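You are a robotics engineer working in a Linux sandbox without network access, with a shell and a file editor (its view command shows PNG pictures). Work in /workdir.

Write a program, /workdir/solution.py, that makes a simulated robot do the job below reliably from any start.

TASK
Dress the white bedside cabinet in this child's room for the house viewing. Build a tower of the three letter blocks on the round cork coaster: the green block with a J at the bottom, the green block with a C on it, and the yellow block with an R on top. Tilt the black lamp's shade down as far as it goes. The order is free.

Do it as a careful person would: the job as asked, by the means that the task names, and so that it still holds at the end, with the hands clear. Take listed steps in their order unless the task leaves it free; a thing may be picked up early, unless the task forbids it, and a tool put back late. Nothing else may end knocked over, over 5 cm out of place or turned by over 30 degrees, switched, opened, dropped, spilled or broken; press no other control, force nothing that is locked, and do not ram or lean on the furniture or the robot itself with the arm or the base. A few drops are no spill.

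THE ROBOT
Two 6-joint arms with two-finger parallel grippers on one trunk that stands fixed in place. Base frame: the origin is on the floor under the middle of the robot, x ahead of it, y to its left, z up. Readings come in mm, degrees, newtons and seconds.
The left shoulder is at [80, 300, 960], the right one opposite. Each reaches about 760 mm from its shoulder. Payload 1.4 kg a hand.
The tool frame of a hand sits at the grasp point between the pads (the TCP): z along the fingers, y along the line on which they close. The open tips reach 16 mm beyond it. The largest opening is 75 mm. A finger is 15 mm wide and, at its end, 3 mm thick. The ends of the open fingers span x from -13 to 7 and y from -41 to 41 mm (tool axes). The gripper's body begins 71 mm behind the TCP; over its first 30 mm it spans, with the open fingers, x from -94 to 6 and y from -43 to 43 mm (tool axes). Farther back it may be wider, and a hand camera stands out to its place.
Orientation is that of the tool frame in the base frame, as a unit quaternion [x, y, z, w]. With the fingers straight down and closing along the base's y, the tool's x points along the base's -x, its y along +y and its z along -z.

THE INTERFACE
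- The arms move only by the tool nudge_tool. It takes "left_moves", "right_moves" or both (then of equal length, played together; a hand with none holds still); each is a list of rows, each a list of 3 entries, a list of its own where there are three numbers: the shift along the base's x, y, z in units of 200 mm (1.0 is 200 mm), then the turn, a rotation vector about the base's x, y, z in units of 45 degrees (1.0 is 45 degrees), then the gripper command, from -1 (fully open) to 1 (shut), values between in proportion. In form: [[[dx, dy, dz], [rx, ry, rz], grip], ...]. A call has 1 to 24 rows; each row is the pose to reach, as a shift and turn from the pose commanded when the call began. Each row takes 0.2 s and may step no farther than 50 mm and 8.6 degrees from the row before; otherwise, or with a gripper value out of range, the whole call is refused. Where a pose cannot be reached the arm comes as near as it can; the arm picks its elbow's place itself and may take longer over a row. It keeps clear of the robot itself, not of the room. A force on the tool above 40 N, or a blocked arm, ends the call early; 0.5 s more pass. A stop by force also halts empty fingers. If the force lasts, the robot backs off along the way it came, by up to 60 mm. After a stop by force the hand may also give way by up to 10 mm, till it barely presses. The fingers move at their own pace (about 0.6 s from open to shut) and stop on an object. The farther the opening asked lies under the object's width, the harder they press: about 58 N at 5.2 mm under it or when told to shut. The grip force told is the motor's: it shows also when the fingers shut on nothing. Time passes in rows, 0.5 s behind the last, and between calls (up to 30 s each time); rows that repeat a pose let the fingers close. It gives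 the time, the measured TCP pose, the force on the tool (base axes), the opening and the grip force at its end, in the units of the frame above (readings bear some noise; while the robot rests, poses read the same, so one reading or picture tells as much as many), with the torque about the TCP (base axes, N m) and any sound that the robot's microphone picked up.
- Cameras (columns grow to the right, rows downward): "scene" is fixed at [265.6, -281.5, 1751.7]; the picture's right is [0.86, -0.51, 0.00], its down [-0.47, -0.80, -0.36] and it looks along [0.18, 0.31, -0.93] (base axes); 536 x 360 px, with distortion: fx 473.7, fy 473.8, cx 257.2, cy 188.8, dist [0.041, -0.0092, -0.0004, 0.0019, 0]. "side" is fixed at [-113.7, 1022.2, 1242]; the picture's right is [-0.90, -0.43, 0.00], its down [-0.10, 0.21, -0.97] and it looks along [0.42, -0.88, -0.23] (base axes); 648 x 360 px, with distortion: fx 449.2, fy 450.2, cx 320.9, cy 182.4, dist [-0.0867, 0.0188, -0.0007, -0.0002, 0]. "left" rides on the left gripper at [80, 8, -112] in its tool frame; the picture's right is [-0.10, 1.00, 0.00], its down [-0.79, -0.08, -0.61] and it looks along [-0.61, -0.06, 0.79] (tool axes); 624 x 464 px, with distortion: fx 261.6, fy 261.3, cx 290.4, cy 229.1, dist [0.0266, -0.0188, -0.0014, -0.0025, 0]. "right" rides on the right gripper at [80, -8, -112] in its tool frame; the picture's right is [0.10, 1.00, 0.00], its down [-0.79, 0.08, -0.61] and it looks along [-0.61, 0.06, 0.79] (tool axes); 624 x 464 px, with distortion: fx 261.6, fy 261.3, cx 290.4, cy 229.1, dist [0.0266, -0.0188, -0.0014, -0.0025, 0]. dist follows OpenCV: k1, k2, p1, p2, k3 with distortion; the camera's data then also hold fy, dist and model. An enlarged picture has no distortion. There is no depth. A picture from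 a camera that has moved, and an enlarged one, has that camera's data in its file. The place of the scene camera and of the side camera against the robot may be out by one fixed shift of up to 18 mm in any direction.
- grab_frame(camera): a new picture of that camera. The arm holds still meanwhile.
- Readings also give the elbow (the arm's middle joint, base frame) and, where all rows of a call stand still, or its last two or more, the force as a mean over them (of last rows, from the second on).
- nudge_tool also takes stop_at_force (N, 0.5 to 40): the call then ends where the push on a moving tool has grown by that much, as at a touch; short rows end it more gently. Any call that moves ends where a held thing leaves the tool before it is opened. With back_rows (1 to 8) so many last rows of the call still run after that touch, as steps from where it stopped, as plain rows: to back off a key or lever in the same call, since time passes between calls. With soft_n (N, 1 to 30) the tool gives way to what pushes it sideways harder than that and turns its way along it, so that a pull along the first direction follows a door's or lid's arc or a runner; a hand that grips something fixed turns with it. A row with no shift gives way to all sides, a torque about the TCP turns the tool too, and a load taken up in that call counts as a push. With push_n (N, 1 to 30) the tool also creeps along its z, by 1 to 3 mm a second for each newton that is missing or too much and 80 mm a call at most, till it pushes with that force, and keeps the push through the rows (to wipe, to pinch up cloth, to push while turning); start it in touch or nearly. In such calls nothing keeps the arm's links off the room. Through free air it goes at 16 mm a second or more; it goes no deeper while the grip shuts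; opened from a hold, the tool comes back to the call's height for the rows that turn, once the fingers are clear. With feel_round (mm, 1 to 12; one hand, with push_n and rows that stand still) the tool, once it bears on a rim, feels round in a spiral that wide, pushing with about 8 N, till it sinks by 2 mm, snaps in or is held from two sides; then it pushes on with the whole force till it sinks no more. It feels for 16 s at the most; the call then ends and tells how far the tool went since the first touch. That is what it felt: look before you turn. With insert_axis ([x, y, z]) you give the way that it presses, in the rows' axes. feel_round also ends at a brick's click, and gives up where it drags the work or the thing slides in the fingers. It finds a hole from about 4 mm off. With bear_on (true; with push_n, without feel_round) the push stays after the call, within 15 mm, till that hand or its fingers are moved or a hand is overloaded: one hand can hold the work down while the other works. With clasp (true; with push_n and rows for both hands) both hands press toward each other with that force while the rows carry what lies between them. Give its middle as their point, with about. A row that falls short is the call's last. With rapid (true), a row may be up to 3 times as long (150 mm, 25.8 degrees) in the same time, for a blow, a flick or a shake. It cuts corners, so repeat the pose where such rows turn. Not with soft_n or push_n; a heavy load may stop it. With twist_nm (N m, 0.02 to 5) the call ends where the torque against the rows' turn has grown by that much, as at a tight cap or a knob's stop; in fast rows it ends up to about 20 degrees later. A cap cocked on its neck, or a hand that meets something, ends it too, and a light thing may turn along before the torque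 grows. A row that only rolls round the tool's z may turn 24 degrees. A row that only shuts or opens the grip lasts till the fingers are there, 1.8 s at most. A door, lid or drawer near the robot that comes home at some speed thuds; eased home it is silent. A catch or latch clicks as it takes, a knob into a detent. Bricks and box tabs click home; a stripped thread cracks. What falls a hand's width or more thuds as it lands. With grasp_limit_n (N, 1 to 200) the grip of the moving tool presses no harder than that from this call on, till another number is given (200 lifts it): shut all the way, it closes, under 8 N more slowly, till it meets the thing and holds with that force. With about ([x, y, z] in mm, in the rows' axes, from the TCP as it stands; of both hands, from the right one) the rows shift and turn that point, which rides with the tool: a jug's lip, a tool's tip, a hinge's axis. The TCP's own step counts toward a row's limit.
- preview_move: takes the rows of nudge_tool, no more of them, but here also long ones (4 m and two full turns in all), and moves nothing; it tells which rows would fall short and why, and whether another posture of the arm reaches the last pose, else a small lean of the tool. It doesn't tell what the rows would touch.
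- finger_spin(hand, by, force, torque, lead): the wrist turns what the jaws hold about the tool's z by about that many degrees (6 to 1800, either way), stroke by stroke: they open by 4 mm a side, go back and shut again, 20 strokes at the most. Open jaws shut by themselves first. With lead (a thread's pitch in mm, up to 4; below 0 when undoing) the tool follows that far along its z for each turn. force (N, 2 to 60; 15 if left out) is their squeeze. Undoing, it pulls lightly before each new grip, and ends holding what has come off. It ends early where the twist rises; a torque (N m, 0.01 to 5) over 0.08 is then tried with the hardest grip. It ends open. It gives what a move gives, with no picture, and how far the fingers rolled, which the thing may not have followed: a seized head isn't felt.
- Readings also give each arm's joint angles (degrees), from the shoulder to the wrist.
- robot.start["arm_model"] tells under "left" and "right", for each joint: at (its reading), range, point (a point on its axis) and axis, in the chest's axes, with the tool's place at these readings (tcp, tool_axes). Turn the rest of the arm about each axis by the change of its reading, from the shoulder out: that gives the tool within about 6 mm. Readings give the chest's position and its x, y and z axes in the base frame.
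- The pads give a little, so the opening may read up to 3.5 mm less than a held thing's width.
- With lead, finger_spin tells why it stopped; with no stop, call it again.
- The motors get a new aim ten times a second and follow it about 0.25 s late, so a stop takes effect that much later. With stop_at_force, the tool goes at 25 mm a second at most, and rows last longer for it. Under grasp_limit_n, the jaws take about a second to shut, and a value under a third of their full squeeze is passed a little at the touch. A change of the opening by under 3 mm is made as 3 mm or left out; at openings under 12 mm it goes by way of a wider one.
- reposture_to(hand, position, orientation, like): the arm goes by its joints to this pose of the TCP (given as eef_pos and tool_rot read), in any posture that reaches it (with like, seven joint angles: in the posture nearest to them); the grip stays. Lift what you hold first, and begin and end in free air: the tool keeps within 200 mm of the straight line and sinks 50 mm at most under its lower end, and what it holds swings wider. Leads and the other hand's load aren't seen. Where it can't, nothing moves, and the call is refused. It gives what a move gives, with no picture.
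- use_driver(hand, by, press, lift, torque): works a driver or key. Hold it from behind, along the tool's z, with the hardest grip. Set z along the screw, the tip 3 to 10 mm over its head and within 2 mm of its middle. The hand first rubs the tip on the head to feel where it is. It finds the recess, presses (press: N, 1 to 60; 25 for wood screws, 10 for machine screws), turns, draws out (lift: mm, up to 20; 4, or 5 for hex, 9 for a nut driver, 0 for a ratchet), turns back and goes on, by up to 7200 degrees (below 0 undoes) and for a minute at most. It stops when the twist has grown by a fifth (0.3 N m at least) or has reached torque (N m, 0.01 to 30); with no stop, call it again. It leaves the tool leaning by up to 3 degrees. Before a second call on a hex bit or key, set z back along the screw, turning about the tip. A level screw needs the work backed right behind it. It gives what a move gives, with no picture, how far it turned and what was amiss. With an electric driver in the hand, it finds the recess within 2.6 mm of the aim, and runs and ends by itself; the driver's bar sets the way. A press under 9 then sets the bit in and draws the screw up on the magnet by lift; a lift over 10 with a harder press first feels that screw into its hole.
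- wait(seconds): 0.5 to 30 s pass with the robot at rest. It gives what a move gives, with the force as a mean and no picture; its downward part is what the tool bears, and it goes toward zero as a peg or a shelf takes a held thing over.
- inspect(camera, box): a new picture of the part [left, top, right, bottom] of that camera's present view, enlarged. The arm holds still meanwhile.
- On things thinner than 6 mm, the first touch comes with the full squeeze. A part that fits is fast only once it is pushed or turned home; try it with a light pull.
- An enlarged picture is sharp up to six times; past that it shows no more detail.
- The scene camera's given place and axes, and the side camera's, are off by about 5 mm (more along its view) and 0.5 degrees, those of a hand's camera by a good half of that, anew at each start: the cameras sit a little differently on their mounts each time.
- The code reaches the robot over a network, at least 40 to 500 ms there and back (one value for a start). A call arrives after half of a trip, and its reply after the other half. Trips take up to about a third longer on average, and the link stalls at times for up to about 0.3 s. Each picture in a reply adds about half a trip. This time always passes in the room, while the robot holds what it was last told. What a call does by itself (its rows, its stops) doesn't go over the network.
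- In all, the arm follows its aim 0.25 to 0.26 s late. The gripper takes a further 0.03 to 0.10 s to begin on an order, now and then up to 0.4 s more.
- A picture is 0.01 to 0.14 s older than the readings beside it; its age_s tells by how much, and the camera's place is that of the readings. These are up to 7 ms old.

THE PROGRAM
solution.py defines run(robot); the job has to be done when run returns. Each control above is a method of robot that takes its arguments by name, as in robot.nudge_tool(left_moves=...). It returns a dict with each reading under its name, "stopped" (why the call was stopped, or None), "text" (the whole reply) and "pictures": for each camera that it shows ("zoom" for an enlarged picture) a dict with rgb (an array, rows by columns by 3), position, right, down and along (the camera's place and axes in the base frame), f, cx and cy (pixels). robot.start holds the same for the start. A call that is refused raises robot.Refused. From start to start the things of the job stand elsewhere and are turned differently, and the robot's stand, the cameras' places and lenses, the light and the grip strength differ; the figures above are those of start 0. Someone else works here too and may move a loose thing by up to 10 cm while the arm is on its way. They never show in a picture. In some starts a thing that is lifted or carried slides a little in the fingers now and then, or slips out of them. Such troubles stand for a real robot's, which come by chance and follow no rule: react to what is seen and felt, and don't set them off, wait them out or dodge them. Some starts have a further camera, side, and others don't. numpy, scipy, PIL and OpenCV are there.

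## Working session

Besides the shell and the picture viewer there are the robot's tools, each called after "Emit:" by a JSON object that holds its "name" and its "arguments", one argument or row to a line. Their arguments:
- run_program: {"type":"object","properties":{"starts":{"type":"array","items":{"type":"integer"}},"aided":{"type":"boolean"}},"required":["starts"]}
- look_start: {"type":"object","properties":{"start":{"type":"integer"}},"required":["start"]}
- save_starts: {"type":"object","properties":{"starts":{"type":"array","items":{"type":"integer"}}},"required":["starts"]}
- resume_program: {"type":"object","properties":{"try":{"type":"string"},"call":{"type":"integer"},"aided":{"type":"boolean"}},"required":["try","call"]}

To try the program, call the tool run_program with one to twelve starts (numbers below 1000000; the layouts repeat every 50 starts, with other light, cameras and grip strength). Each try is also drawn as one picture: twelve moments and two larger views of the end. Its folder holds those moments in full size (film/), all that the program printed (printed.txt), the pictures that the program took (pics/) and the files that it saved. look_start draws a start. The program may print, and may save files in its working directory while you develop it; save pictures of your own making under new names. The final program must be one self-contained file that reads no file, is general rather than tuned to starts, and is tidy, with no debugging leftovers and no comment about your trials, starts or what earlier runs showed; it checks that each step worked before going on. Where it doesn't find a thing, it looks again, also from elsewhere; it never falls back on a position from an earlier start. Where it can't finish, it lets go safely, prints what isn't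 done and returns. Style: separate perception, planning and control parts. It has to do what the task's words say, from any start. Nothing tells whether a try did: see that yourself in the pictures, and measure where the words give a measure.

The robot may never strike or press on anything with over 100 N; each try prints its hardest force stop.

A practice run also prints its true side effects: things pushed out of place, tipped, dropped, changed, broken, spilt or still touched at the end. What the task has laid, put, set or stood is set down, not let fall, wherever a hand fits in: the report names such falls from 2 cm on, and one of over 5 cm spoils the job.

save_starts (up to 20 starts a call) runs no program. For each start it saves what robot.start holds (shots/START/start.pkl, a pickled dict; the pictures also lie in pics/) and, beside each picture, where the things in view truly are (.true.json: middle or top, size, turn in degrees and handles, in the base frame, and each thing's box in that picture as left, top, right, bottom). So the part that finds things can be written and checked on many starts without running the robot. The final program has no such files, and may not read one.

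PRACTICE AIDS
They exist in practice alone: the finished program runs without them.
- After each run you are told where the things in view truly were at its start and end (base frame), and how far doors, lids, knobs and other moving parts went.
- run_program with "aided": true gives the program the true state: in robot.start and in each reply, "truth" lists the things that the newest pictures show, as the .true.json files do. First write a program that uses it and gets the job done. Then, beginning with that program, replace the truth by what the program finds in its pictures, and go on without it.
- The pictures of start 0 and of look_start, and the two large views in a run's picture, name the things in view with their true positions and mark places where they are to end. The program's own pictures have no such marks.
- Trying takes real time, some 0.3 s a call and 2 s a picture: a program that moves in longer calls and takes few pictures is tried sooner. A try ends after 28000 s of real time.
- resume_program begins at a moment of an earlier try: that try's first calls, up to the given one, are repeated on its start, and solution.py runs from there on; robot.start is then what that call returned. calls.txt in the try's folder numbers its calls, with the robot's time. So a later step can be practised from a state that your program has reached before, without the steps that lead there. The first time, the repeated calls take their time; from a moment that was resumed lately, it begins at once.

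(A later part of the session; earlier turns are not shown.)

```bash
cd /workdir/dev; cat p3b_choose.py
```

```text
# ---- Moving blocks: a block is taken and left at one tilt of the hand, so it stays upright.

# The ways to hold a block: the hand's tilt, how far the grasp point lies above the block's
# middle and short of it, and a cost. The shallow ones are for blocks at the end of the reach.
GRIPS = np.array([(tilt, 8.0, 0.15 * tilt, 0.0) for tilt in range(0, 56, 5)]
                 + [(56.0, 9.0, 14.0, 3.0), (57.0, 10.0, 18.0, 6.0), (58.5, 12.0, 22.0, 10.0),
                    (61.0, 18.0, 23.0, 16.0)])
WORK_OPENING = 60.0
LIFT, BACK_OFF = 25.0, 55.0  # how far a block is lifted, and how far back the empty hand waits
AZIMUTHS = np.arange(-180.0, 180.0, 5.0)
HOPELESS = -200.0


@dataclass
class Transfer:
    """How to take a block, and where to leave it; the place is None for its seat in the tower."""
    letter: str
    grasp: np.ndarray
    opening: float
    yaw: float
    place: np.ndarray = None


def backed(poses, distance):
    """Poses drawn back along the fingers."""
    moved = np.array(poses)
    moved[..., :3] -= distance * tool_axes(poses)[..., 2]
    return moved


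def ease(arm, world, poses, opening):
    """A score for each pose as one at which to take or leave a block."""
    room = np.min([slack(arm, world, p, opening)
                   for p in (poses, shifted(poses, LIFT * UP), backed(poses, BACK_OFF))], axis=0)
    askew = np.abs(poses[:, 3] - azimuth_of(poses[:, :3] - arm.pillar))
    stretched = (55 - arm.spare_reach(poses)).clip(min=0)
    score = (room.clip(max=10) + 5 * room.clip(max=0) - 0.1 * stretched
             - 0.04 * np.abs(poses[:, 4] - 25) - 0.02 * askew)
    return np.where(room > -5, score, HOPELESS)


def pose_grid(centre, azimuths):
    """The poses for a block at a place: a row for each grip, a column for each azimuth."""
    azimuth, tilt = np.meshgrid(wrap(azimuths + 30) - 30, GRIPS[:, 0])
    rise, short = GRIPS.T[1:3, :, None, None]
    return np.dstack([centre + rise * UP - short * heading(azimuth), azimuth, tilt])


def grasp_options(arm, world, letter):
    """For each grip the best grasp: its score, its pose and the opening to come with.
    Where the hand cannot stand square to a block, the closing fingers turn the block."""
    cube, best = world.blocks[letter], [(HOPELESS, None, 0.0)] * len(GRIPS)
    for skew in () if world.covered(letter) else (0.0, 8.0, 16.0, 24.0, 34.0, 45.0):
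        opening = WORK_OPENING + skew / 3
        azimuths = cube.yaw + np.add.outer((-skew, skew), AZIMUTHS[::18]).ravel()
        poses = pose_grid(cube.centre, azimuths)
        scores = ease(arm, world.without(letter), poses.reshape(-1, 5), opening) - 0.9 * skew
        for row, score in enumerate(scores.reshape(poses.shape[:2]) - GRIPS[:, 3:]):
            if score.max() > best[row][0]:
                best[row] = (score.max(), poses[row, score.argmax()], opening)
    return best


def around_place(world, letter, place):
    """The world without a block and the blocks under a place; None if the place is taken."""
    around = world.without(letter, *world.under(place))
    return None if any(c.distance(place) < 0.8 * BLOCK for c in around.blocks.values()) else around


def transfer_options(arm, world, letter, place, yaw, grasps):
    """For each of the azimuths, counted from a yaw: the score of leaving the block at the
    place, and the grasp for that."""
    around = around_place(world, letter, place)
    if around is None:
        return np.full(len(AZIMUTHS), HOPELESS), [grasps[0]] * len(AZIMUTHS)
    poses = pose_grid(place, yaw + AZIMUTHS)
    scores = ease(arm, around, poses.reshape(-1, 5), WORK_OPENING).reshape(poses.shape[:2])
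    scores = scores + np.array([score for score, _, _ in grasps])[:, None]
    return scores.max(0).clip(min=HOPELESS), [grasps[row] for row in scores.argmax(0)]


def misalignment_cost(angle):
    return 0.2 * np.abs(wrap(angle, 90.0))


def plan_tower(arm, world):
    """The next transfer to the tower (None if it cannot be made) and a score for all that remain.
    The lowest block is turned so that the others can be set square on it."""
    built = world.built()
    yaw = world.blocks[TOWER[built - 1]].yaw if built else 0.0
    costs = misalignment_cost(AZIMUTHS - (np.zeros(1) if built else AZIMUTHS[:18])[:, None])
    options = []
    for letter in TOWER[built:]:
        seat, grasps = world.seat(letter), grasp_options(arm, world, letter)
        options.append(transfer_options(arm, world, letter, seat, yaw, grasps))
        world = world.with_block(letter, Cube.upright(seat, yaw))
    totals = sum((scores - costs).max(1) for scores, _ in options)
    scores, grasps = options[0]
    best = (scores - costs[totals.argmax()]).argmax()
    if scores[best] < HOPELESS / 2:
        return None, totals.max()
    return Transfer(TOWER[built], *grasps[best][1:], yaw + AZIMUTHS[best]), totals.max()


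def free_places(world, letter, near):
    """Places on the bare top with room for a block, the nearest first."""
    places = map_points(world.top + BLOCK / 2)[::8, ::8].reshape(-1, 3)
    places = places[world.depth_on_top(places) > BLOCK / 2 + 8]
    gaps = [np.linalg.norm(places - world.coaster, axis=1) - COASTER_RADIUS + 10,
            world.lamp.stand_distance(places) - 20]
    gaps += [cube.distance(places) - 12 for cube in world.without(letter).blocks.values()]
    places = places[np.min(gaps, axis=0) > 40]
    return places[np.argsort(np.linalg.norm(places - near, axis=1))]


def next_transfer(arm, world):
    """The next block to the tower, or else the setting aside that helps most; None if none does."""
    transfer, outlook = plan_tower(arm, world)
    if transfer is not None:
        return transfer
    best = -np.inf
    for letter in TOWER[world.built():]:
        grasps = grasp_options(arm, world, letter)
        places = free_places(world, letter, world.blocks[letter].centre)
        for place in places[::len(places) // 10 + 1]:
            scores, chosen = transfer_options(arm, world, letter, place, 0.0, grasps)
            if scores.max() > HOPELESS / 2:
                yaw = AZIMUTHS[scores.argmax()]
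                _, prospect = plan_tower(arm, world.with_block(letter, Cube.upright(place, yaw)))
                if prospect > outlook - HOPELESS / 2 and scores.max() + prospect > best:
                    best = scores.max() + prospect
                    transfer = Transfer(letter, *chosen[scores.argmax()][1:], yaw, place)
    return transfer


def release_pose(held, place, azimuth, lean):
    """The pose that puts a held block at a place, leaning by so much about the fingers' pinch."""
    up = held.axes[:, 2]
    pose = np.append(place, (azimuth, np.degrees(np.arctan2(-up[0], -up[2])) + lean))
    axes = tool_axes(pose)
    sunk = place[2] - BLOCK / 2 - Cube(place, axes @ held.axes).corners()[:, 2].min()
    return shifted(pose, sunk * UP - axes @ held.centre)


def choose_release(arm, world, letter, held, place, yaw, most_lean):
    """The azimuth and the lean at which to leave a held block, as it lies in the fingers now."""
    around = around_place(world, letter, place)
    if around is None:
        return None
    ahead = held.placed_at(np.zeros(3), tool_axes(release_pose(held, place, 0.0, 0.0))).yaw
    aims = np.array([(wrap(yaw - ahead + azimuth + 30) - 30, lean) for azimuth in AZIMUTHS
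                     for lean in np.arange(-most_lean, most_lean + 1, 4.0)])
    poses = np.array([release_pose(held, place, *aim) for aim in aims])
    scores = ease(arm, around, poses, WORK_OPENING)
    scores -= misalignment_cost(aims[:, 0] + ahead - yaw) + 2.0 * np.abs(aims[:, 1])
    return aims[scores.argmax()] if scores.max() > HOPELESS / 2 else None


# ---- Tilting the shade: the shut fingers press on its back and follow it round the hinge.

STAND_OFF = 30.0  # how far from the shade the fingers wait


def pressing_pose(lamp, aim):
    """The pose at which the shut fingers, aimed by azimuth and tilt, touch the shade's back.
    The lower the shade, the nearer to its mouth they touch, so that their drag helps."""
    along = np.interp(lamp.elevation, (-60.0, 5.0), (97.0, 82.0))
    axes, fingers = tool_axes(np.append(np.zeros(3), aim)), hand_balls(0.0)[-42:]
    tcp = lamp.on_shade((along, 0.0, np.interp(along, *Lamp.PROFILE.T) + 20)) - axes @ (5, 0, 14)
    for _ in range(4):
        gap = (lamp.shade_distance(tcp + fingers[:, :3] @ axes.T) - fingers[:, 3]).min()
        tcp = tcp - gap * lamp.shade_axes()[2]
    return np.append(tcp, aim)


def waiting_pose(lamp, aim):
    return shifted(pressing_pose(lamp, aim), STAND_OFF * lamp.shade_axes()[2])


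def pressing_arc(lamp, aim, first, last):
    """The pressing poses from one elevation, which is left out, down to another."""
    elevations = np.linspace(first, last, int((first - last) / 2) + 2)[1:]
    return np.array([pressing_pose(replace(lamp, elevation=e), aim) for e in elevations])


def touched_elevation(lamp, aim, pose):
    """The elevation, near the present one, at which the shade would touch the fingers at a pose."""
    for _ in range(6):
        gap = (pose - pressing_pose(lamp, aim))[:3] @ lamp.shade_axes()[2]
        lamp = replace(lamp, elevation=lamp.elevation + np.degrees(gap / Lamp.PROFILE[-1, 0]))
    return lamp.elevation


def pressing_aim(arm, world):
    """The hand's azimuth and tilt that suit the whole way down, or None."""
    lamp, best, found = world.lamp, -np.inf, None
    stages = [replace(lamp, elevation=e) for e in np.linspace(lamp.elevation, Lamp.LOWEST - 4, 6)]
    for askew in np.arange(-60.0, 61.0, 10.0):
        for tilt in (60.0, 68.0, 76.0, 84.0, 90.0):
            aim = (wrap(lamp.azimuth + 180 + askew), tilt)
            poses = np.array([pressing_pose(stage, aim) for stage in stages])
            room = min(slack(arm, world, poses, 0.0, with_shade=False).min(),
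                       slack(arm, world, waiting_pose(lamp, aim), 0.0)[0])
            score = min(room, 13.0) - 0.3 * abs(askew) - 0.3 * abs(tilt - 68)
            if room >= 0 and score > best:
                best, found = score, aim
    return found
```

```bash
cd /workdir/dev; cat p2c_eyes.py
```

```text
# ---- Looking: pictures taken and turned into the places of things.

def any_yaw(centre):
    return [Cube.upright(centre, yaw) for yaw in np.arange(0.0, 90.0, 6.0)]


def at_rest(world, cube, view):
    """A sighted block put at the height at which it must rest, and upright unless it leans."""
    rise = world.resting_height(cube.centre) - cube.centre[2]
    sight = unit(cube.centre - view.position)
    centre = cube.centre + rise * (UP + sight[2] * sight * (1, 1, 0))
    return Cube.upright(centre, cube.yaw) if cube.lean < 6 else Cube(centre + 2 * UP, cube.axes)


def as_high(cube, other):
    return abs(cube.centre[2] - other.centre[2]) < BLOCK / 2


def with_bearers(before, letter, cube):
    """A sighted block by its letter. If it is as high as before, the same blocks still bear it."""
    blocks, old = {letter: cube}, before.blocks.get(letter)
    for name in before.under(old.centre) if old is not None and as_high(cube, old) else ():
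        bearer = before.blocks[name]
        blocks[name] = Cube(bearer.centre + cube.centre - old.centre, bearer.axes)
    return blocks


class Eyes:
    """Looks with the fixed cameras and with the camera of the working hand."""

    def __init__(self, robot, hand):
        self.robot, self.hand = robot, hand
        self.lenses = {name: View(picture) for name, picture in robot.start["pictures"].items()}
        self.top, self.top_measured = USUAL_TOP, False

    def lens(self, camera):
        """A camera as it stands now, to tell what it would show."""
        lens = self.lenses[camera]
        return self.hand.put_camera(lens) if camera == self.hand.side else lens

    def _view(self, camera, picture):
        view = View(picture)
        return self.hand.take_in_picture(view) if camera == self.hand.side else view

    def sway(self, camera):
        """By how many degrees a camera may be turned from how it is thought to stand."""
        return 5.0 if camera == self.hand.side else 1.0

    def in_sight(self, world):
        """The names of the blocks and the coaster before the hand's camera, the nearest first."""
        lens = self.lens(self.hand.side)
        names = list(world.blocks) + ["coaster"] * (world.coaster is not None)
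        return sorted((name for name in names if lens.shows(world.as_cube(name).centre)),
                      key=lambda name: -lens.scale(world.as_cube(name).centre))

    def look(self, camera):
        return self._view(camera, self.robot.grab_frame(camera=camera)["pictures"][camera])

    def zoom(self, camera, points, margin):
        """An enlarged picture of points with a margin (mm) round them."""
        lens, points = self.lens(camera), np.atleast_2d(points)
        pixels = lens.project(points)
        half = np.ptp(pixels, axis=0) / 2 + margin * lens.scale(points.mean(0))
        half = np.clip(half, lens.size / 12, lens.size / 2)
        middle = np.clip((pixels.max(0) + pixels.min(0)) / 2, half, lens.size - half)
        box = np.rint(np.append(middle - half, middle + half)).astype(int).tolist()
        return self._view(camera, self.robot.inspect(camera=camera, box=box)["pictures"]["zoom"])

    def search(self, camera, world, before):
        """Adds to a world what this camera shows of the things that are missing in it.
        They are sought first where they were in the world before, then all over."""
        view, heights = self.look(camera), []
        if world.coaster is None:
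            spots = [] if before.coaster is None else [before.coaster]
            for spot in spots + coaster_spots(view, world.top + COASTER_HEIGHT):
                zoom = self.zoom(camera, spot, COASTER_RADIUS + 30)
                world.coaster = find_coaster(zoom, spot, before.blocks.values())
                if world.coaster is not None:
                    heights.append(world.coaster[2] - COASTER_HEIGHT)
                    break
        found = self.search_blocks(camera, view, world, before)
        heights += [cube.centre[2] - BLOCK / 2 for cube in found.values()]
        if heights and not self.top_measured:
            self.top = world.top = float(np.median(heights))
            self.top_measured = True
        if world.coaster is not None:
            world.coaster = view.at_height(view.project(world.coaster), world.top + COASTER_HEIGHT)
        world.blocks.update({letter: at_rest(world, cube, view) for letter, cube in found.items()})
        if world.lamp is None and before.lamp is not None:
            world.lamp = self.lamp(camera, before.lamp)
        if world.lamp is None:
            fits = [fit_lamp(view, lamp) for lamp in search_lamp(view, world.top)]
            lamp, shade, foot = max(fits, key=lambda fit: fit[1] * fit[2])
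            world.lamp = self.lamp(camera, lamp) if shade * foot > 0.2 else None

    def search_blocks(self, camera, view, world, before):
        """The missing blocks that a camera shows, by their letters."""
        blocks, unread = dict(world.blocks), []
        for letter in TOWER[::-1]:
            old = before.blocks.get(letter)
            if letter in blocks or old is None or not view.shows(old.centre):
                continue
            if camera == self.hand.side or not before.without(*blocks).covered(letter):
                cube = self.block(camera, World(blocks={**blocks, letter: old}), letter, 14)
                if cube is not None and as_high(cube, old):
                    blocks = with_bearers(before, letter, cube) | blocks
        for spot in block_spots(view, world.top + 25):
            known, sight = list(blocks.values()) + unread, unit(spot - view.position)
            if len(known) < len(TOWER) and all(
                    np.linalg.norm(np.cross(cube.centre - spot, sight)) > 24 for cube in known):
                letter, cube = self.block_at(camera, view, world.top, spot, known)
                if letter is not None:
                    blocks = with_bearers(before, letter, cube) | blocks
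                elif cube is not None:
                    unread.append(cube)
        left = [letter for letter in "JC" if letter not in blocks]
        if len(left) == len(unread) == 1:
            blocks[left[0]] = unread[0]
        return {letter: cube for letter, cube in blocks.items() if letter not in world.blocks}

    def block_at(self, camera, view, top, spot, known):
        """The letter and the pose of a new block behind a spot in a view; each may be None."""
        zoom, pixel = self.zoom(camera, spot, 45), view.project(spot)
        guesses = [cube for level in range(len(TOWER))
                   for cube in any_yaw(view.at_height(pixel, top + (level + 0.6) * BLOCK))]
        for colour in ("green", "yellow"):
            cube = find_cube(zoom, colour, guesses, 28, self.sway(camera), known)
            if cube is not None and all(other.distance(cube.centre) > 8 for other in known):
                return read_letter(zoom, cube) if colour == "green" else "R", cube
        return None, None

    def lamp(self, camera, guess, shade_only=False):
        """The lamp near a guess, or None."""
        outline = lamp_outline(guess, self.lens(camera).position)[0](guess)
        lamp, shade, foot = fit_lamp(self.zoom(camera, outline, 25), guess, shade_only)
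        return lamp if min(shade, foot) > 0.5 else None

    def block(self, camera, world, letter, radius):
        """A known block as a camera shows it now, within a radius of its place; or None."""
        known = world.blocks[letter]
        zoom = self.zoom(camera, known.corners(), radius)
        guesses = [known.turned(UP * yaw) for yaw in (0.0, -5.0, 5.0)]
        others = world.without(letter).blocks.values()
        seen = find_cube(zoom, COLOUR[letter], guesses, radius, self.sway(camera), others)
        if seen is None or (letter != "R" and read_letter(zoom, seen) not in (letter, None)):
            return None
        return seen.squared_to(known.axes)

    def load(self, world, letter, held, below=None):
        """In one picture of the hand's camera: the held block in the tool's axes, and the thing
        below it (a letter or "coaster") as a cube. Each is None if it is not seen."""
        points = held.placed_at(*self.hand.place).corners()
        if below is not None:
            points = np.vstack([points, world.extent(below)])
        zoom = self.zoom(self.hand.side, points, 14)
        cube, pinch = held.placed_at(*self.hand.place), self.hand.place[1][:, 1]
        guesses = [cube] + [cube.turned(axis * angle) for axis in (pinch, -pinch, UP, -UP)
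                            for angle in (10.0, 20.0, 30.0, 42.0)]
        seen = find_cube(zoom, COLOUR[letter], guesses, 14, 5.0, [])
        if seen is None:
            return None, None
        support = None if below is None else self.support(zoom, world, below, [seen])
        return seen.squared_to(cube.axes).relative_to(*self.hand.place), support

    def thing(self, world, name):
        """The coaster or a block as the hand's camera shows it at its place, as a cube; or None."""
        return self.support(self.zoom(self.hand.side, world.extent(name), 20), world, name, [])

    @staticmethod
    def support(view, world, name, above):
        """The coaster or a block of the tower under other blocks, as a cube; or None."""
        others = above + list(world.without(name).blocks.values())
        if name == "coaster":
            centre = find_coaster(view, world.coaster, others)
            return None if centre is None else Cube.upright(centre, 0.0)
        seen = find_cube(view, COLOUR[name], [world.blocks[name]], 14, 5.0, others)
        return None if seen is None else seen.squared_to(world.blocks[name].axes)

    def measure_tower(self, world, height):
        """Measures in one picture how each of the lowest blocks stands on what is under it.
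        Tells whether they were all seen."""
        if height == 0:
            return True
        names = ("coaster",) + TOWER[:height]
        zoom = self.zoom(self.hand.side, np.vstack([world.extent(name) for name in names]), 14)
        seen = [self.support(zoom, world, name, []) for name in names]
        if any(cube is None for cube in seen):
            return False
        for letter, lower, upper in zip(TOWER, seen, seen[1:]):
            offset = upper.centre - lower.centre - BLOCK * (0.5 if letter == TOWER[0] else 1.0) * UP
            sight = unit(upper.centre - zoom.position)
            offset = offset - sight * offset[2] / min(sight[2], -0.3)
            measured = Cube(world.seat(letter) + offset, upper.axes)
            world.blocks[letter] = at_rest(world, measured, zoom)
        return True
```

```bash
cd /workdir/dev; cat p1_head.py
```

```text
"""Builds the J-C-R block tower on the cork coaster and tilts the lamp's shade down.

Parts: models of the things, perception, planning, control, and the job itself.
Lengths are in mm and angles in degrees; places are in the robot's base frame.
"""
from dataclasses import dataclass, field, replace

import cv2
import numpy as np
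from numpy.lib.stride_tricks import sliding_window_view
from scipy.ndimage import gaussian_filter1d, map_coordinates
from scipy.optimize import least_squares
from scipy.sparse.csgraph import dijkstra
from scipy.spatial.transform import Rotation

UP = np.array([0.0, 0.0, 1.0])


def unit(v):
    return v / np.maximum(np.linalg.norm(v, axis=-1, keepdims=True), 1e-9)


def heading(azimuth):
    """The level unit vector at an azimuth."""
    a = np.radians(azimuth)
    return np.stack([np.cos(a), np.sin(a), np.zeros_like(a)], -1)


def azimuth_of(v):
    return np.degrees(np.arctan2(v[..., 1], v[..., 0]))


def wrap(angle, period=360.0):
    return (angle + period / 2) % period - period / 2


def turn(vector):
    """The rotation matrix of a rotation vector."""
    return Rotation.from_rotvec(vector, degrees=True).as_matrix()


def turn_vector(matrix):
    return Rotation.from_matrix(matrix).as_rotvec(degrees=True)


def level_distance(a, b):
    return float(np.linalg.norm((a - b)[:2]))


# ======================================================================================
# Models of the things
# ======================================================================================

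TOWER = ("J", "C", "R")
COLOUR = {"J": "green", "C": "green", "R": "yellow"}
BLOCK = 34.0
COASTER_RADIUS, COASTER_HEIGHT = 50.0, 6.0
USUAL_TOP = 720.0  # where the search begins; the top's height is then measured
ALLOWED_OFFSET = {"J": 12.0, "C": 6.5, "R": 6.5}  # from the middle of what a block stands on


@dataclass
class Cube:
    """A block: its middle, and its axes as the columns of a matrix."""
    centre: np.ndarray
    axes: np.ndarray

    @classmethod
    def upright(cls, centre, yaw):
        return cls(np.asarray(centre, float), turn(UP * yaw))

    def squared_to(self, axes):
        """The same cube, its axes renamed so that they lie nearest to the given ones."""
        options = self.axes @ Rotation.create_group("O").as_matrix()
        return Cube(self.centre, options[np.argmax(np.einsum("nij,ij->n", options, axes))])

    def relative_to(self, origin, axes):
        return Cube((self.centre - origin) @ axes, axes.T @ self.axes)

    def placed_at(self, origin, axes):
        return Cube(origin + axes @ self.centre, axes @ self.axes)

    def turned(self, vector):
        return Cube(self.centre, turn(vector) @ self.axes)

    def angle_to(self, other):
        return float(np.linalg.norm(turn_vector(self.squared_to(other.axes).axes @ other.axes.T)))

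    @property
    def yaw(self):
        return float(azimuth_of(self.squared_to(np.eye(3)).axes[:, 0]))

    @property
    def lean(self):
        return float(np.degrees(np.arccos(min(1.0, np.abs(self.axes[2]).max()))))

    def corners(self):
        signs = np.array([[x, y, z] for x in (-1, 1) for y in (-1, 1) for z in (-1, 1)])
        return self.centre + signs @ self.axes.T * BLOCK / 2

    def distance(self, points):
        over = np.abs((points - self.centre) @ self.axes) - BLOCK / 2
        return np.linalg.norm(np.maximum(over, 0), axis=-1) + np.minimum(over.max(-1), 0)


def round_distance(radial, axial):
    """Distance to a round body from how far a point lies beyond its side and its ends."""
    outside = np.hypot(np.maximum(radial, 0), np.maximum(axial, 0))
    return outside + np.minimum(np.maximum(radial, axial), 0)


@dataclass
class Lamp:
    """The lamp: the middle of its foot, where the shade points, and the shade's elevation."""
    foot: np.ndarray
    azimuth: float
    elevation: float

    FOOT_RADIUS, FOOT_HEIGHT = 74.0, 22.0
    HINGE = (45.4, 297.0)  # ahead of the foot's middle, and above it
    STEM = ((-32, 20), (-32, 130), (-24, 195), (-2, 250), (45, 297))  # likewise
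    STEM_RADIUS = 12.0
    AXIS_OVER_HINGE = 21.5
    PROFILE = np.array([(-28, 22), (22, 22), (29, 31), (44, 41.5), (72, 49), (100, 54),
                        (119, 57.5)])  # along the shade's axis, and its radius there
    SWITCH_END = -48.0  # along the shade's axis
    LOWEST = -58.0  # the shade's elevation at its lower stop

    @property
    def hinge(self):
        return self.foot + self.HINGE[0] * heading(self.azimuth) + self.HINGE[1] * UP

    def shade_axes(self):
        """Rows: along the shade towards its mouth, sideways, and up from its axis."""
        ahead, e = heading(self.azimuth), np.radians(self.elevation)
        along = np.cos(e) * ahead + np.sin(e) * UP
        side = np.cross(UP, ahead)
        return np.array([along, side, np.cross(along, side)])

    def on_shade(self, local):
        """Points given in the shade's axes, from its axis above the hinge."""
        return self.hinge + (np.asarray(local) + UP * self.AXIS_OVER_HINGE) @ self.shade_axes()

    def shade_distance(self, points):
        local = (points - self.on_shade(np.zeros(3))) @ self.shade_axes().T
        along, radius = local[..., 0], np.hypot(local[..., 1], local[..., 2])
        return round_distance(radius - np.interp(along, *self.PROFILE.T),
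                              np.maximum(along - self.PROFILE[-1, 0], self.SWITCH_END - along))

    def stand_distance(self, points):
        d = points - self.foot
        foot = round_distance(np.hypot(d[..., 0], d[..., 1]) - self.FOOT_RADIUS,
                              d[..., 2] - self.FOOT_HEIGHT)
        ahead, height = np.array(self.STEM, float).T
        off_stem = d - np.interp(d[..., 2], height, ahead)[..., None] * heading(self.azimuth)
        stem = round_distance(np.hypot(off_stem[..., 0], off_stem[..., 1]) - self.STEM_RADIUS,
                              d[..., 2] - height[-1])
        return np.minimum(foot, stem)


@dataclass
class World:
    """What is known of the things, in the frame of the scene camera."""
    top: float = USUAL_TOP
    coaster: np.ndarray = None  # the middle of its upper face
    lamp: Lamp = None
    blocks: dict = field(default_factory=dict)
    outline: np.ndarray = None  # round the part of the top on which things were seen to stand

    def missing(self):
        names = [name for name in ("coaster", "lamp") if getattr(self, name) is None]
        return names + [f"block {letter}" for letter in TOWER if letter not in self.blocks]

    def with_block(self, letter, cube):
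        return replace(self, blocks={**self.blocks, letter: cube})

    def without(self, *letters):
        return replace(self, blocks={k: c for k, c in self.blocks.items() if k not in letters})

    def as_cube(self, name):
        """The pose of a block, given by its letter, or of the "coaster"."""
        return Cube.upright(self.coaster, 0.0) if name == "coaster" else self.blocks[name]

    def extent(self, name):
        """Points all round a block or the coaster."""
        if name == "coaster":
            return self.coaster + COASTER_RADIUS * heading(np.arange(0.0, 360.0, 30.0))
        return self.blocks[name].corners()

    def seat(self, letter):
        """Where a block's middle belongs."""
        level = TOWER.index(letter)
        if level:
            return self.blocks[TOWER[level - 1]].centre + BLOCK * UP
        return self.coaster + BLOCK / 2 * UP

    def built(self, doubt=0.0):
        """How many blocks, from the bottom up, stand as they should, give or take a doubt (mm)."""
        for count, letter in enumerate(TOWER):
            cube = self.blocks.get(letter)
            if cube is None or self.coaster is None or cube.lean > 1:
                return count
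            if np.linalg.norm(cube.centre - self.seat(letter)) > ALLOWED_OFFSET[letter] + doubt:
                return count
        return len(TOWER)

    def under(self, place):
        """The letters of the blocks that bear a block with its middle at a place."""
        return [letter for letter, cube in self.blocks.items()
                if level_distance(cube.centre, place) < 0.7 * BLOCK < place[2] - cube.centre[2]]

    def covered(self, letter):
        return any(letter in self.under(cube.centre) for cube in self.blocks.values())

    def resting_height(self, centre):
        """The nearest height at which a block's middle can rest at this place."""
        lowest = self.top + BLOCK / 2
        if self.coaster is not None and level_distance(centre, self.coaster) < COASTER_RADIUS:
            lowest += COASTER_HEIGHT
        return lowest + BLOCK * np.clip(np.rint((centre[2] - lowest) / BLOCK), 0, 2)

    def note_outline(self):
        rim = heading(np.arange(0.0, 360.0, 30.0))
        points = [c.centre + BLOCK / 2 * rim for c in self.blocks.values()]
        points += [self.coaster + COASTER_RADIUS * rim, self.lamp.foot + Lamp.FOOT_RADIUS * rim]
        self.outline = cv2.convexHull(np.vstack(points)[:, :2].astype(np.float32))[:, 0]

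    def depth_on_top(self, points):
        """How far inside the outline each point lies."""
        return np.array([cv2.pointPolygonTest(self.outline, tuple(p[:2]), True) for p in points])
```

```bash
cd /workdir/dev; cat p3_plan.py p4_control.py
```

```text
# ======================================================================================
# Planning
# ======================================================================================
# A pose of the hand is [x, y, z, azimuth, tilt]. The fingers always close along a level
# line; they point straight down at tilt 0 and level along the azimuth at tilt 90.

FULL_OPENING = 75.0
LAMP_MARGIN, BLOCK_MARGIN, TOP_MARGIN = 16.0, 6.0, 3.0
TRAVEL_MARGIN = 12.0  # kept on top of the others while the hand travels
REACH_MARGIN = 14.0  # a nearly straight arm cannot be steered finely
WALL_ROOM = 25.0  # the hand goes no farther than this behind the things


def tool_axes(pose):
    """The tool's axes, as columns, at one pose or at many."""
    ahead, tilt = heading(pose[..., 3]), np.radians(pose[..., 4])[..., None]
    x = -np.cos(tilt) * ahead - np.sin(tilt) * UP
    z = np.sin(tilt) * ahead - np.cos(tilt) * UP
    return np.stack([x, np.cross(z, x), z], -1)


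def shifted(pose, shift):
    return pose + np.append(shift, (0.0, 0.0))


def hand_balls(opening):
    """The gripper and its camera as balls: rows of x, y, z (tool axes) and radius."""
    balls = [(87, 9, -121, 14), (58, 9, -125, 8), (34, 9, -125, 8), (10, 9, -125, 8),
             (-78, 0, -104, 17)]
    balls += [(-44, 0, z, 31) for z in (-110, -135, -160, -180)]
    balls += [(x, y, -81, 15) for x in (-80, -55, -30, -6) for y in (-31, 0, 31)]
    for z, back, thick, count in ((14, -8, 4, 2), (2, -17, 6, 3), (-12, -31, 9, 3),
                                  (-26, -48, 14, 4), (-42, -76, 20, 4), (-60, -92, 24, 5)):
        for x in np.linspace(back + thick / 2, 7 - thick / 2, count):
            balls += [(x, side * (opening + thick) / 2, z, thick / 2) for side in (-1, 1)]
    return np.array(balls, float)


class Arm:
    """Closed-form kinematics of one arm, measured off the robot's own arm model.

    The joints are truly some degrees from where they are read, and the fixed camera that
    places the things is shifted. Sightings by the hand's camera calibrate both."""

    JOINTS = [0, 1, 3, 4, 5, 6]
    DOUBT = np.array([0.8, 0.5, 1.0, 4.0, 4.0, 3.0] + [25.0] * 3)  # of the offsets and the shift

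    def __init__(self, start, side):
        model, chest = start["arm_model"][side], np.array(start["chest position"])
        point = np.array(model["point"])[self.JOINTS] + chest
        axis = np.array(model["axis"])[self.JOINTS]
        tcp, axes = np.array(model["tcp"]) + chest, np.array(model["tool_axes"]).T
        wrist = point[4] + axis[4] * ((point[5] - point[4]) @ axis[4])
        self.pillar = np.append(point[0, :2], point[1, 2])
        self.shoulder_out = level_distance(point[1], point[0])
        self.upper, self.fore, self.link = np.linalg.norm(
            [point[2] - point[1], point[3] - point[2], wrist - point[3]], axis=1)
        self.wrist_in_tool = (wrist - tcp) @ axes
        angles, _, parts = self.solve(tcp, axes)
        own_axes = np.array([UP] + [parts["normal"]] * 3 + [parts["motor"], axes[:, 2]])
        sign = np.sign(np.sum(axis * own_axes, axis=1))[:, None]
        room = np.array(model["range"])[self.JOINTS] - np.array(model["at"])[self.JOINTS, None]
        self.limits = np.sort(angles[:, None] + sign * room, axis=1)
        self.offsets, self.shift, self.sightings = np.zeros(6), np.zeros(3), []

    def solve(self, tcp, axes):
        """Joint angles, the reach to spare (mm) and the places of the arm's parts."""
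        x, z = axes[..., 0], axes[..., 2]
        wrist = tcp + axes @ self.wrist_in_tool
        pan = azimuth_of(wrist - self.pillar)
        out, normal = heading(pan), heading(pan + 90)
        sideways = np.sum(z * normal, -1)
        link = unit(z - sideways[..., None] * normal)
        motor = np.cross(link, normal)
        knuckle = wrist - self.link * link
        shoulder = self.pillar + self.shoulder_out * out
        span = np.linalg.norm(knuckle - shoulder, axis=-1)

        def pitch(v):
            return np.degrees(np.arctan2(np.sum(v * out, -1), v[..., 2]))

        cosine = (self.upper ** 2 + span ** 2 - self.fore ** 2) / (2 * self.upper * span)
        upper = pitch(knuckle - shoulder) - np.degrees(np.arccos(np.clip(cosine, -1, 1)))
        lean = np.radians(upper)[..., None]
        elbow = shoulder + self.upper * (np.sin(lean) * out + np.cos(lean) * UP)
        fore = pitch(knuckle - elbow)
        roll = np.arctan2(np.sum(np.cross(x, motor) * z, -1), -np.sum(x * motor, -1))
        angles = np.stack([pan, upper, wrap(fore - upper), wrap(pitch(link) - fore),
                           np.degrees(np.arcsin(np.clip(sideways, -1, 1))), np.degrees(roll)], -1)
        parts = dict(normal=normal, motor=motor, link=link, wrist=wrist, knuckle=knuckle,
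                     elbow=elbow)
        return angles, self.upper + self.fore - span, parts

    def forward(self, angles):
        """The TCP and the tool's axes at joint angles, for one set of them or for many."""
        out, normal = heading(angles[..., 0]), heading(angles[..., 0] + 90)
        pitch = np.radians(np.cumsum(angles[..., 1:4], -1))[..., None]
        links = np.sin(pitch) * out[..., None, :] + np.cos(pitch) * UP
        wrist = self.pillar + self.shoulder_out * out + [self.upper, self.fore, self.link] @ links
        yaw, roll = np.radians(angles[..., 4:5]), np.radians(angles[..., 5:6])
        z = np.cos(yaw) * links[..., 2, :] + np.sin(yaw) * normal
        motor = np.cross(links[..., 2, :], normal)
        x = -np.cos(roll) * motor - np.sin(roll) * np.cross(z, motor)
        axes = np.stack([x, np.cross(z, x), z], -1)
        return wrist - axes @ self.wrist_in_tool, axes

    def true_place(self, tcp, axes):
        """Where the tool is when it reads so."""
        tcp, axes = self.forward(self.solve(tcp, axes)[0] + self.offsets)
        return tcp + self.shift, axes

    def read_place(self, tcp, axes):
        """What the tool reads when it is there."""
        return self.forward(self.solve(tcp - self.shift, axes)[0] - self.offsets)

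    def calibrate(self, reading, seen, known, weights):
        """Takes in that, at a reading, a cube seen at one place truly has another.
        The weights tell how well its x, y, z and its turn about each are known."""
        local = seen.squared_to(known.axes).relative_to(*self.true_place(*reading))
        self.sightings.append((self.solve(*reading)[0], local, known, np.array(weights, float)))
        self.fit_sightings()

    def forget_sighting(self):
        self.sightings.pop()
        self.fit_sightings()

    def fit_sightings(self):
        """Fits the joints' offsets and the shift; the newest sighting counts the most by far."""
        def residual(x):
            rows = [x / self.DOUBT]
            for index, (angles, local, known, weights) in enumerate(self.sightings[-12:][::-1]):
                tcp, axes = self.forward(angles + x[:6])
                miss = np.append(tcp + x[6:] + axes @ local.centre - known.centre,
                                 turn_vector(axes @ local.axes @ known.axes.T))
                rows.append(weights * miss / np.repeat((3.5, 1.0) if index else (0.2, 0.35), 3))
            return np.concatenate(rows)

        x = least_squares(residual, np.append(self.offsets, self.shift)).x
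        self.offsets, self.shift = x[:6], x[6:]

    def spare_reach(self, poses):
        return self.solve(poses[:, :3] - self.shift, tool_axes(poses))[1]

    def posture(self, poses, opening):
        """For many poses: the room left in reach and joints, and arm and hand as balls."""
        tcp, axes = poses[:, :3], tool_axes(poses)
        angles, spare, p = self.solve(tcp - self.shift, axes)
        read = angles - self.offsets
        to_limit = np.minimum(read - self.limits[:, 0], self.limits[:, 1] - read).min(-1)
        room = np.minimum(spare - REACH_MARGIN, 2.0 * (to_limit - 5.0))
        forearm = p["elbow"] - p["knuckle"]
        forearm = forearm + 50 * np.cross(p["normal"], unit(forearm))
        links = [p["wrist"] + 55 * p["motor"], p["wrist"] + 74 * p["motor"],
                 p["wrist"] + 70 * p["motor"] - 16 * p["link"], p["wrist"] - 45 * p["link"]]
        links += [p["knuckle"] + share * forearm for share in (0, 0.2, 0.4, 0.6, 0.8)]
        hand = hand_balls(opening)
        centres = np.concatenate([tcp[:, None] + np.einsum("nij,kj->nki", axes, hand[:, :3]),
                                  np.stack(links, 1) + self.shift], 1)
        return room, centres, np.append(hand[:, 3], np.full(len(links), 38.0))


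def clearance(world, points, radii, with_shade=True):
    """The least gap beyond the margins between balls (the last axis) and the known things.
    The gap over the top counts double: its height is well known, and the fingers work near it."""
    height, gaps = points[..., 2] - world.top, []
    if world.coaster is not None:
        from_coaster = np.linalg.norm((points - world.coaster)[..., :2], axis=-1)
        height = height - COASTER_HEIGHT * (from_coaster < COASTER_RADIUS + 8)
    if world.outline is not None:
        gaps.append(world.outline[:, 0].max() + WALL_ROOM - points[..., 0])
    if world.lamp is not None:
        gaps.append(world.lamp.stand_distance(points) - LAMP_MARGIN)
        if with_shade:
            gaps.append(world.lamp.shade_distance(points) - LAMP_MARGIN)
    gaps += [cube.distance(points) - BLOCK_MARGIN for cube in world.blocks.values()]
    gaps.append(2 * (height - TOP_MARGIN) - radii)
    return (np.min(gaps, axis=0) - radii).min(-1)


def slack(arm, world, poses, opening, held=None, with_shade=True):
    """How far each pose is from being out of reach or too near to something; below 0 it is."""
    poses = np.atleast_2d(poses)
    room, centres, radii = arm.posture(poses, opening)
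    room = np.minimum(room, clearance(world, centres, radii, with_shade))
    if held is not None:
        corners = poses[:, None, :3] + np.einsum("nij,kj->nki", tool_axes(poses), held.corners())
        edges = (corners[:, :, None] + corners[:, None]).reshape(len(poses), -1, 3) / 2
        room = np.minimum(room, clearance(world, edges, 2.0))
    return room


def pose_distance(a, b):
    return np.linalg.norm((a - b) * (1, 1, 1, 2, 2), axis=-1)


def plan_path(arm, world, start, goal, opening, held=None):
    """Poses to go through in straight lines, the goal last; None where there is no way.
    A held block stays over the cabinet's top."""
    ends = np.array([start, goal])
    at_ends = np.minimum(slack(arm, world, ends, opening, held), 0) - 1.0

    def free(poses):
        ramp = at_ends + 0.2 * pose_distance(poses[:, None], ends)
        return slack(arm, world, poses, opening, held) >= ramp.min(1).clip(max=TRAVEL_MARGIN)

    random = np.random.default_rng(0)
    for count, width in ((0, 0), (120, 1.0), (300, 2.2)):
        vias = start + random.random((count, 1)) * (goal - start) + shifted(np.zeros(5), 30 * UP)
        vias = vias + width * random.normal(size=(count, 5)) * (40, 40, 30, 20, 10)
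        vias = vias[vias[:, 2] > ends[:, 2].min()]
        if held is not None:
            vias = vias[world.depth_on_top(vias) > 0]
        vias = np.vstack([shifted(ends, rise * UP) for rise in (20, 40, 60, 90, 120)] + [vias])
        nodes = np.vstack([ends, vias[free(vias)]])
        cost = pose_distance(nodes[:, None], nodes) + 25
        checked = np.zeros(cost.shape, bool)
        for _ in range(400):
            length, following = dijkstra(cost, indices=1, return_predecessors=True)
            if not np.isfinite(length[0]):
                break
            route = [0]
            while route[-1] != 1:
                route.append(following[route[-1]])
            for a, b in zip(route, route[1:]):
                line = np.linspace(nodes[a], nodes[b], int(cost[a, b] / 7))
                if not (checked[a, b] or free(line).all()):
                    cost[a, b] = cost[b, a] = 0
                    break
                checked[a, b] = True
            else:
                return nodes[route[1:]]
    return None


# ======================================================================================
# Control
# ======================================================================================

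class Trouble(Exception):
    """A step did not go as planned; the things have to be looked over again."""


class Hand:
    """Moves one hand to true poses, through its calibrated arm."""

    ROW_SHIFT, ROW_TURN, MOST_ROWS = 200.0, 45.0, 22

    def __init__(self, robot, side):
        self.robot, self.side, self.arm = robot, side, Arm(robot.start, side)
        self.take_in(robot.start)
        self.asked_opening = FULL_OPENING
        camera, (tcp, axes) = View(robot.start["pictures"][side]), self.reading
        self.mount = (camera.position - tcp) @ axes, axes.T @ camera.axes

    def take_in(self, reply):
        self.reading = (np.array(reply[f"{self.side}_eef_pos"], float),
                        Rotation.from_quat(reply[f"{self.side}_tool_rot"]).as_matrix())
        self.opening = float(reply[f"{self.side}_opening"])

    @property
    def place(self):
        return self.arm.true_place(*self.reading)

    @property
    def pose(self):
        tcp, axes = self.place
        pan = azimuth_of(tcp - self.arm.pillar)
        azimuth = pan + wrap(azimuth_of(axes[:, 1]) - 90 - pan)
        return np.append(tcp, (azimuth, np.degrees(np.arctan2(-axes[2, 0], -axes[2, 2]))))

    def put_camera(self, view):
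        """Moves a view of this hand's camera to where the camera truly is."""
        tcp, axes = self.place
        view.position, view.axes = tcp + axes @ self.mount[0], axes @ self.mount[1]
        return view

    def take_in_picture(self, view):
        """Takes the hand's reading from a fresh picture of its camera."""
        axes = view.axes @ self.mount[1].T
        self.reading = view.position - axes @ self.mount[0], axes
        return self.put_camera(view)

    def send(self, shifts, turns, **options):
        grip = float(1 - 2 * self.asked_opening / FULL_OPENING)
        rows = [[(shift / self.ROW_SHIFT).tolist(), (vector / self.ROW_TURN).tolist(), grip]
                for shift, vector in zip(shifts, turns)]
        reply = self.robot.nudge_tool(**{f"{self.side}_moves": rows}, **options)
        self.take_in(reply)
        return reply["stopped"]

    def follow(self, poses, skews=None, **options):
        """Goes through poses, a row each. Tells why it was stopped, if it was."""
        aims = tool_axes(poses) if skews is None else turn(skews) @ tool_axes(poses)
        tcps, axes = self.arm.read_place(poses[:, :3], aims)
        return self.send(tcps - self.reading[0], turn_vector(axes @ self.reading[1].T), **options)

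    def move(self, goal, step=25.0, **options):
        """Goes straight to a pose, easing in and out. Tells why it was stopped, if it was."""
        for _ in range(8):
            start = self.pose
            skew = turn_vector(self.place[1] @ tool_axes(start).T)
            turning = np.abs(goal - start)[3:].sum() + np.linalg.norm(skew)
            rows = 1.4 * max(np.linalg.norm((goal - start)[:3]) / step, turning / 6.5) + 1
            part = min(1.0, (self.MOST_ROWS - 1) / rows)
            time = np.linspace(0, 1, int(np.ceil(rows * part)) + 1)[1:]
            eased = time - 0.3 * np.sin(2 * np.pi * time) / (2 * np.pi)
            share = part * np.append(eased, 1.0)[:, None]
            stopped = self.follow(start + share * (goal - start), (1 - share) * skew, **options)
            if stopped or part == 1.0:
                return stopped
        return "the arm does not get there"

    def settle(self, goal, within, step=25.0, **options):
        """Goes to a pose, and makes up for what the joints' friction has held back."""
        for _ in range(4):
            stopped = self.move(goal, step, **options)
            if stopped or pose_distance(self.pose, goal) <= within:
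                break
        return stopped

    def set_opening(self, opening):
        self.asked_opening = opening
        return self.send(np.zeros((3, 3)), np.zeros((3, 3)))
```

```bash
cd /workdir; python dev/atcall.py out.png 034_start313:163 034_start312:78; ls view | tail -3; cat dev/atcall.py
```

```text
out.png
towers_024.png
z.png
"""atcall.py OUT RUNDIR:call,call ... : the pictures taken at those calls, with fitted cubes"""
import sys,pickle,numpy as np,cv2,built as B
t=[]
for a in sys.argv[2:]:
    d,calls=a.split(':'); F,P=pickle.load(open(f'/workdir/runs/{d}/fits.pkl','rb'))
    for n in map(int,calls.split(',')):
        n=min(P,key=lambda k:abs(k-n)); im=P[n][...,::-1].copy()
        for kind,m,dd,args,r in F:
            if m==n and kind=='find_cube':
                v=object.__new__(B.View); v.__dict__.update(dd)
                for c,col in ((args[1][0],(255,0,0)),(r,(0,0,255))):
                    if c is None: continue
                    for p in v.project(B.Cube(c[1],c[2]).corners()): cv2.circle(im,tuple(np.rint(p).astype(int)),4,col,-1)
        k=min(400/im.shape[1],300/im.shape[0]); im=cv2.resize(im,None,fx=k,fy=k,interpolation=cv2.INTER_AREA)
        c=np.zeros((300,400,3),np.uint8); c[:im.shape[0],:im.shape[1]]=im; cv2.putText(c,f'{d[9:]} {n}',(4,16),0,0.55,(0,0,255),2); t.append(c)
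while len(t)%3: t.append(np.zeros((300,400,3),np.uint8))
cv2.imwrite('/workdir/view/'+sys.argv[1],np.vstack([np.hstack(t[i:i+3]) for i in range(0,len(t),3)]))
```

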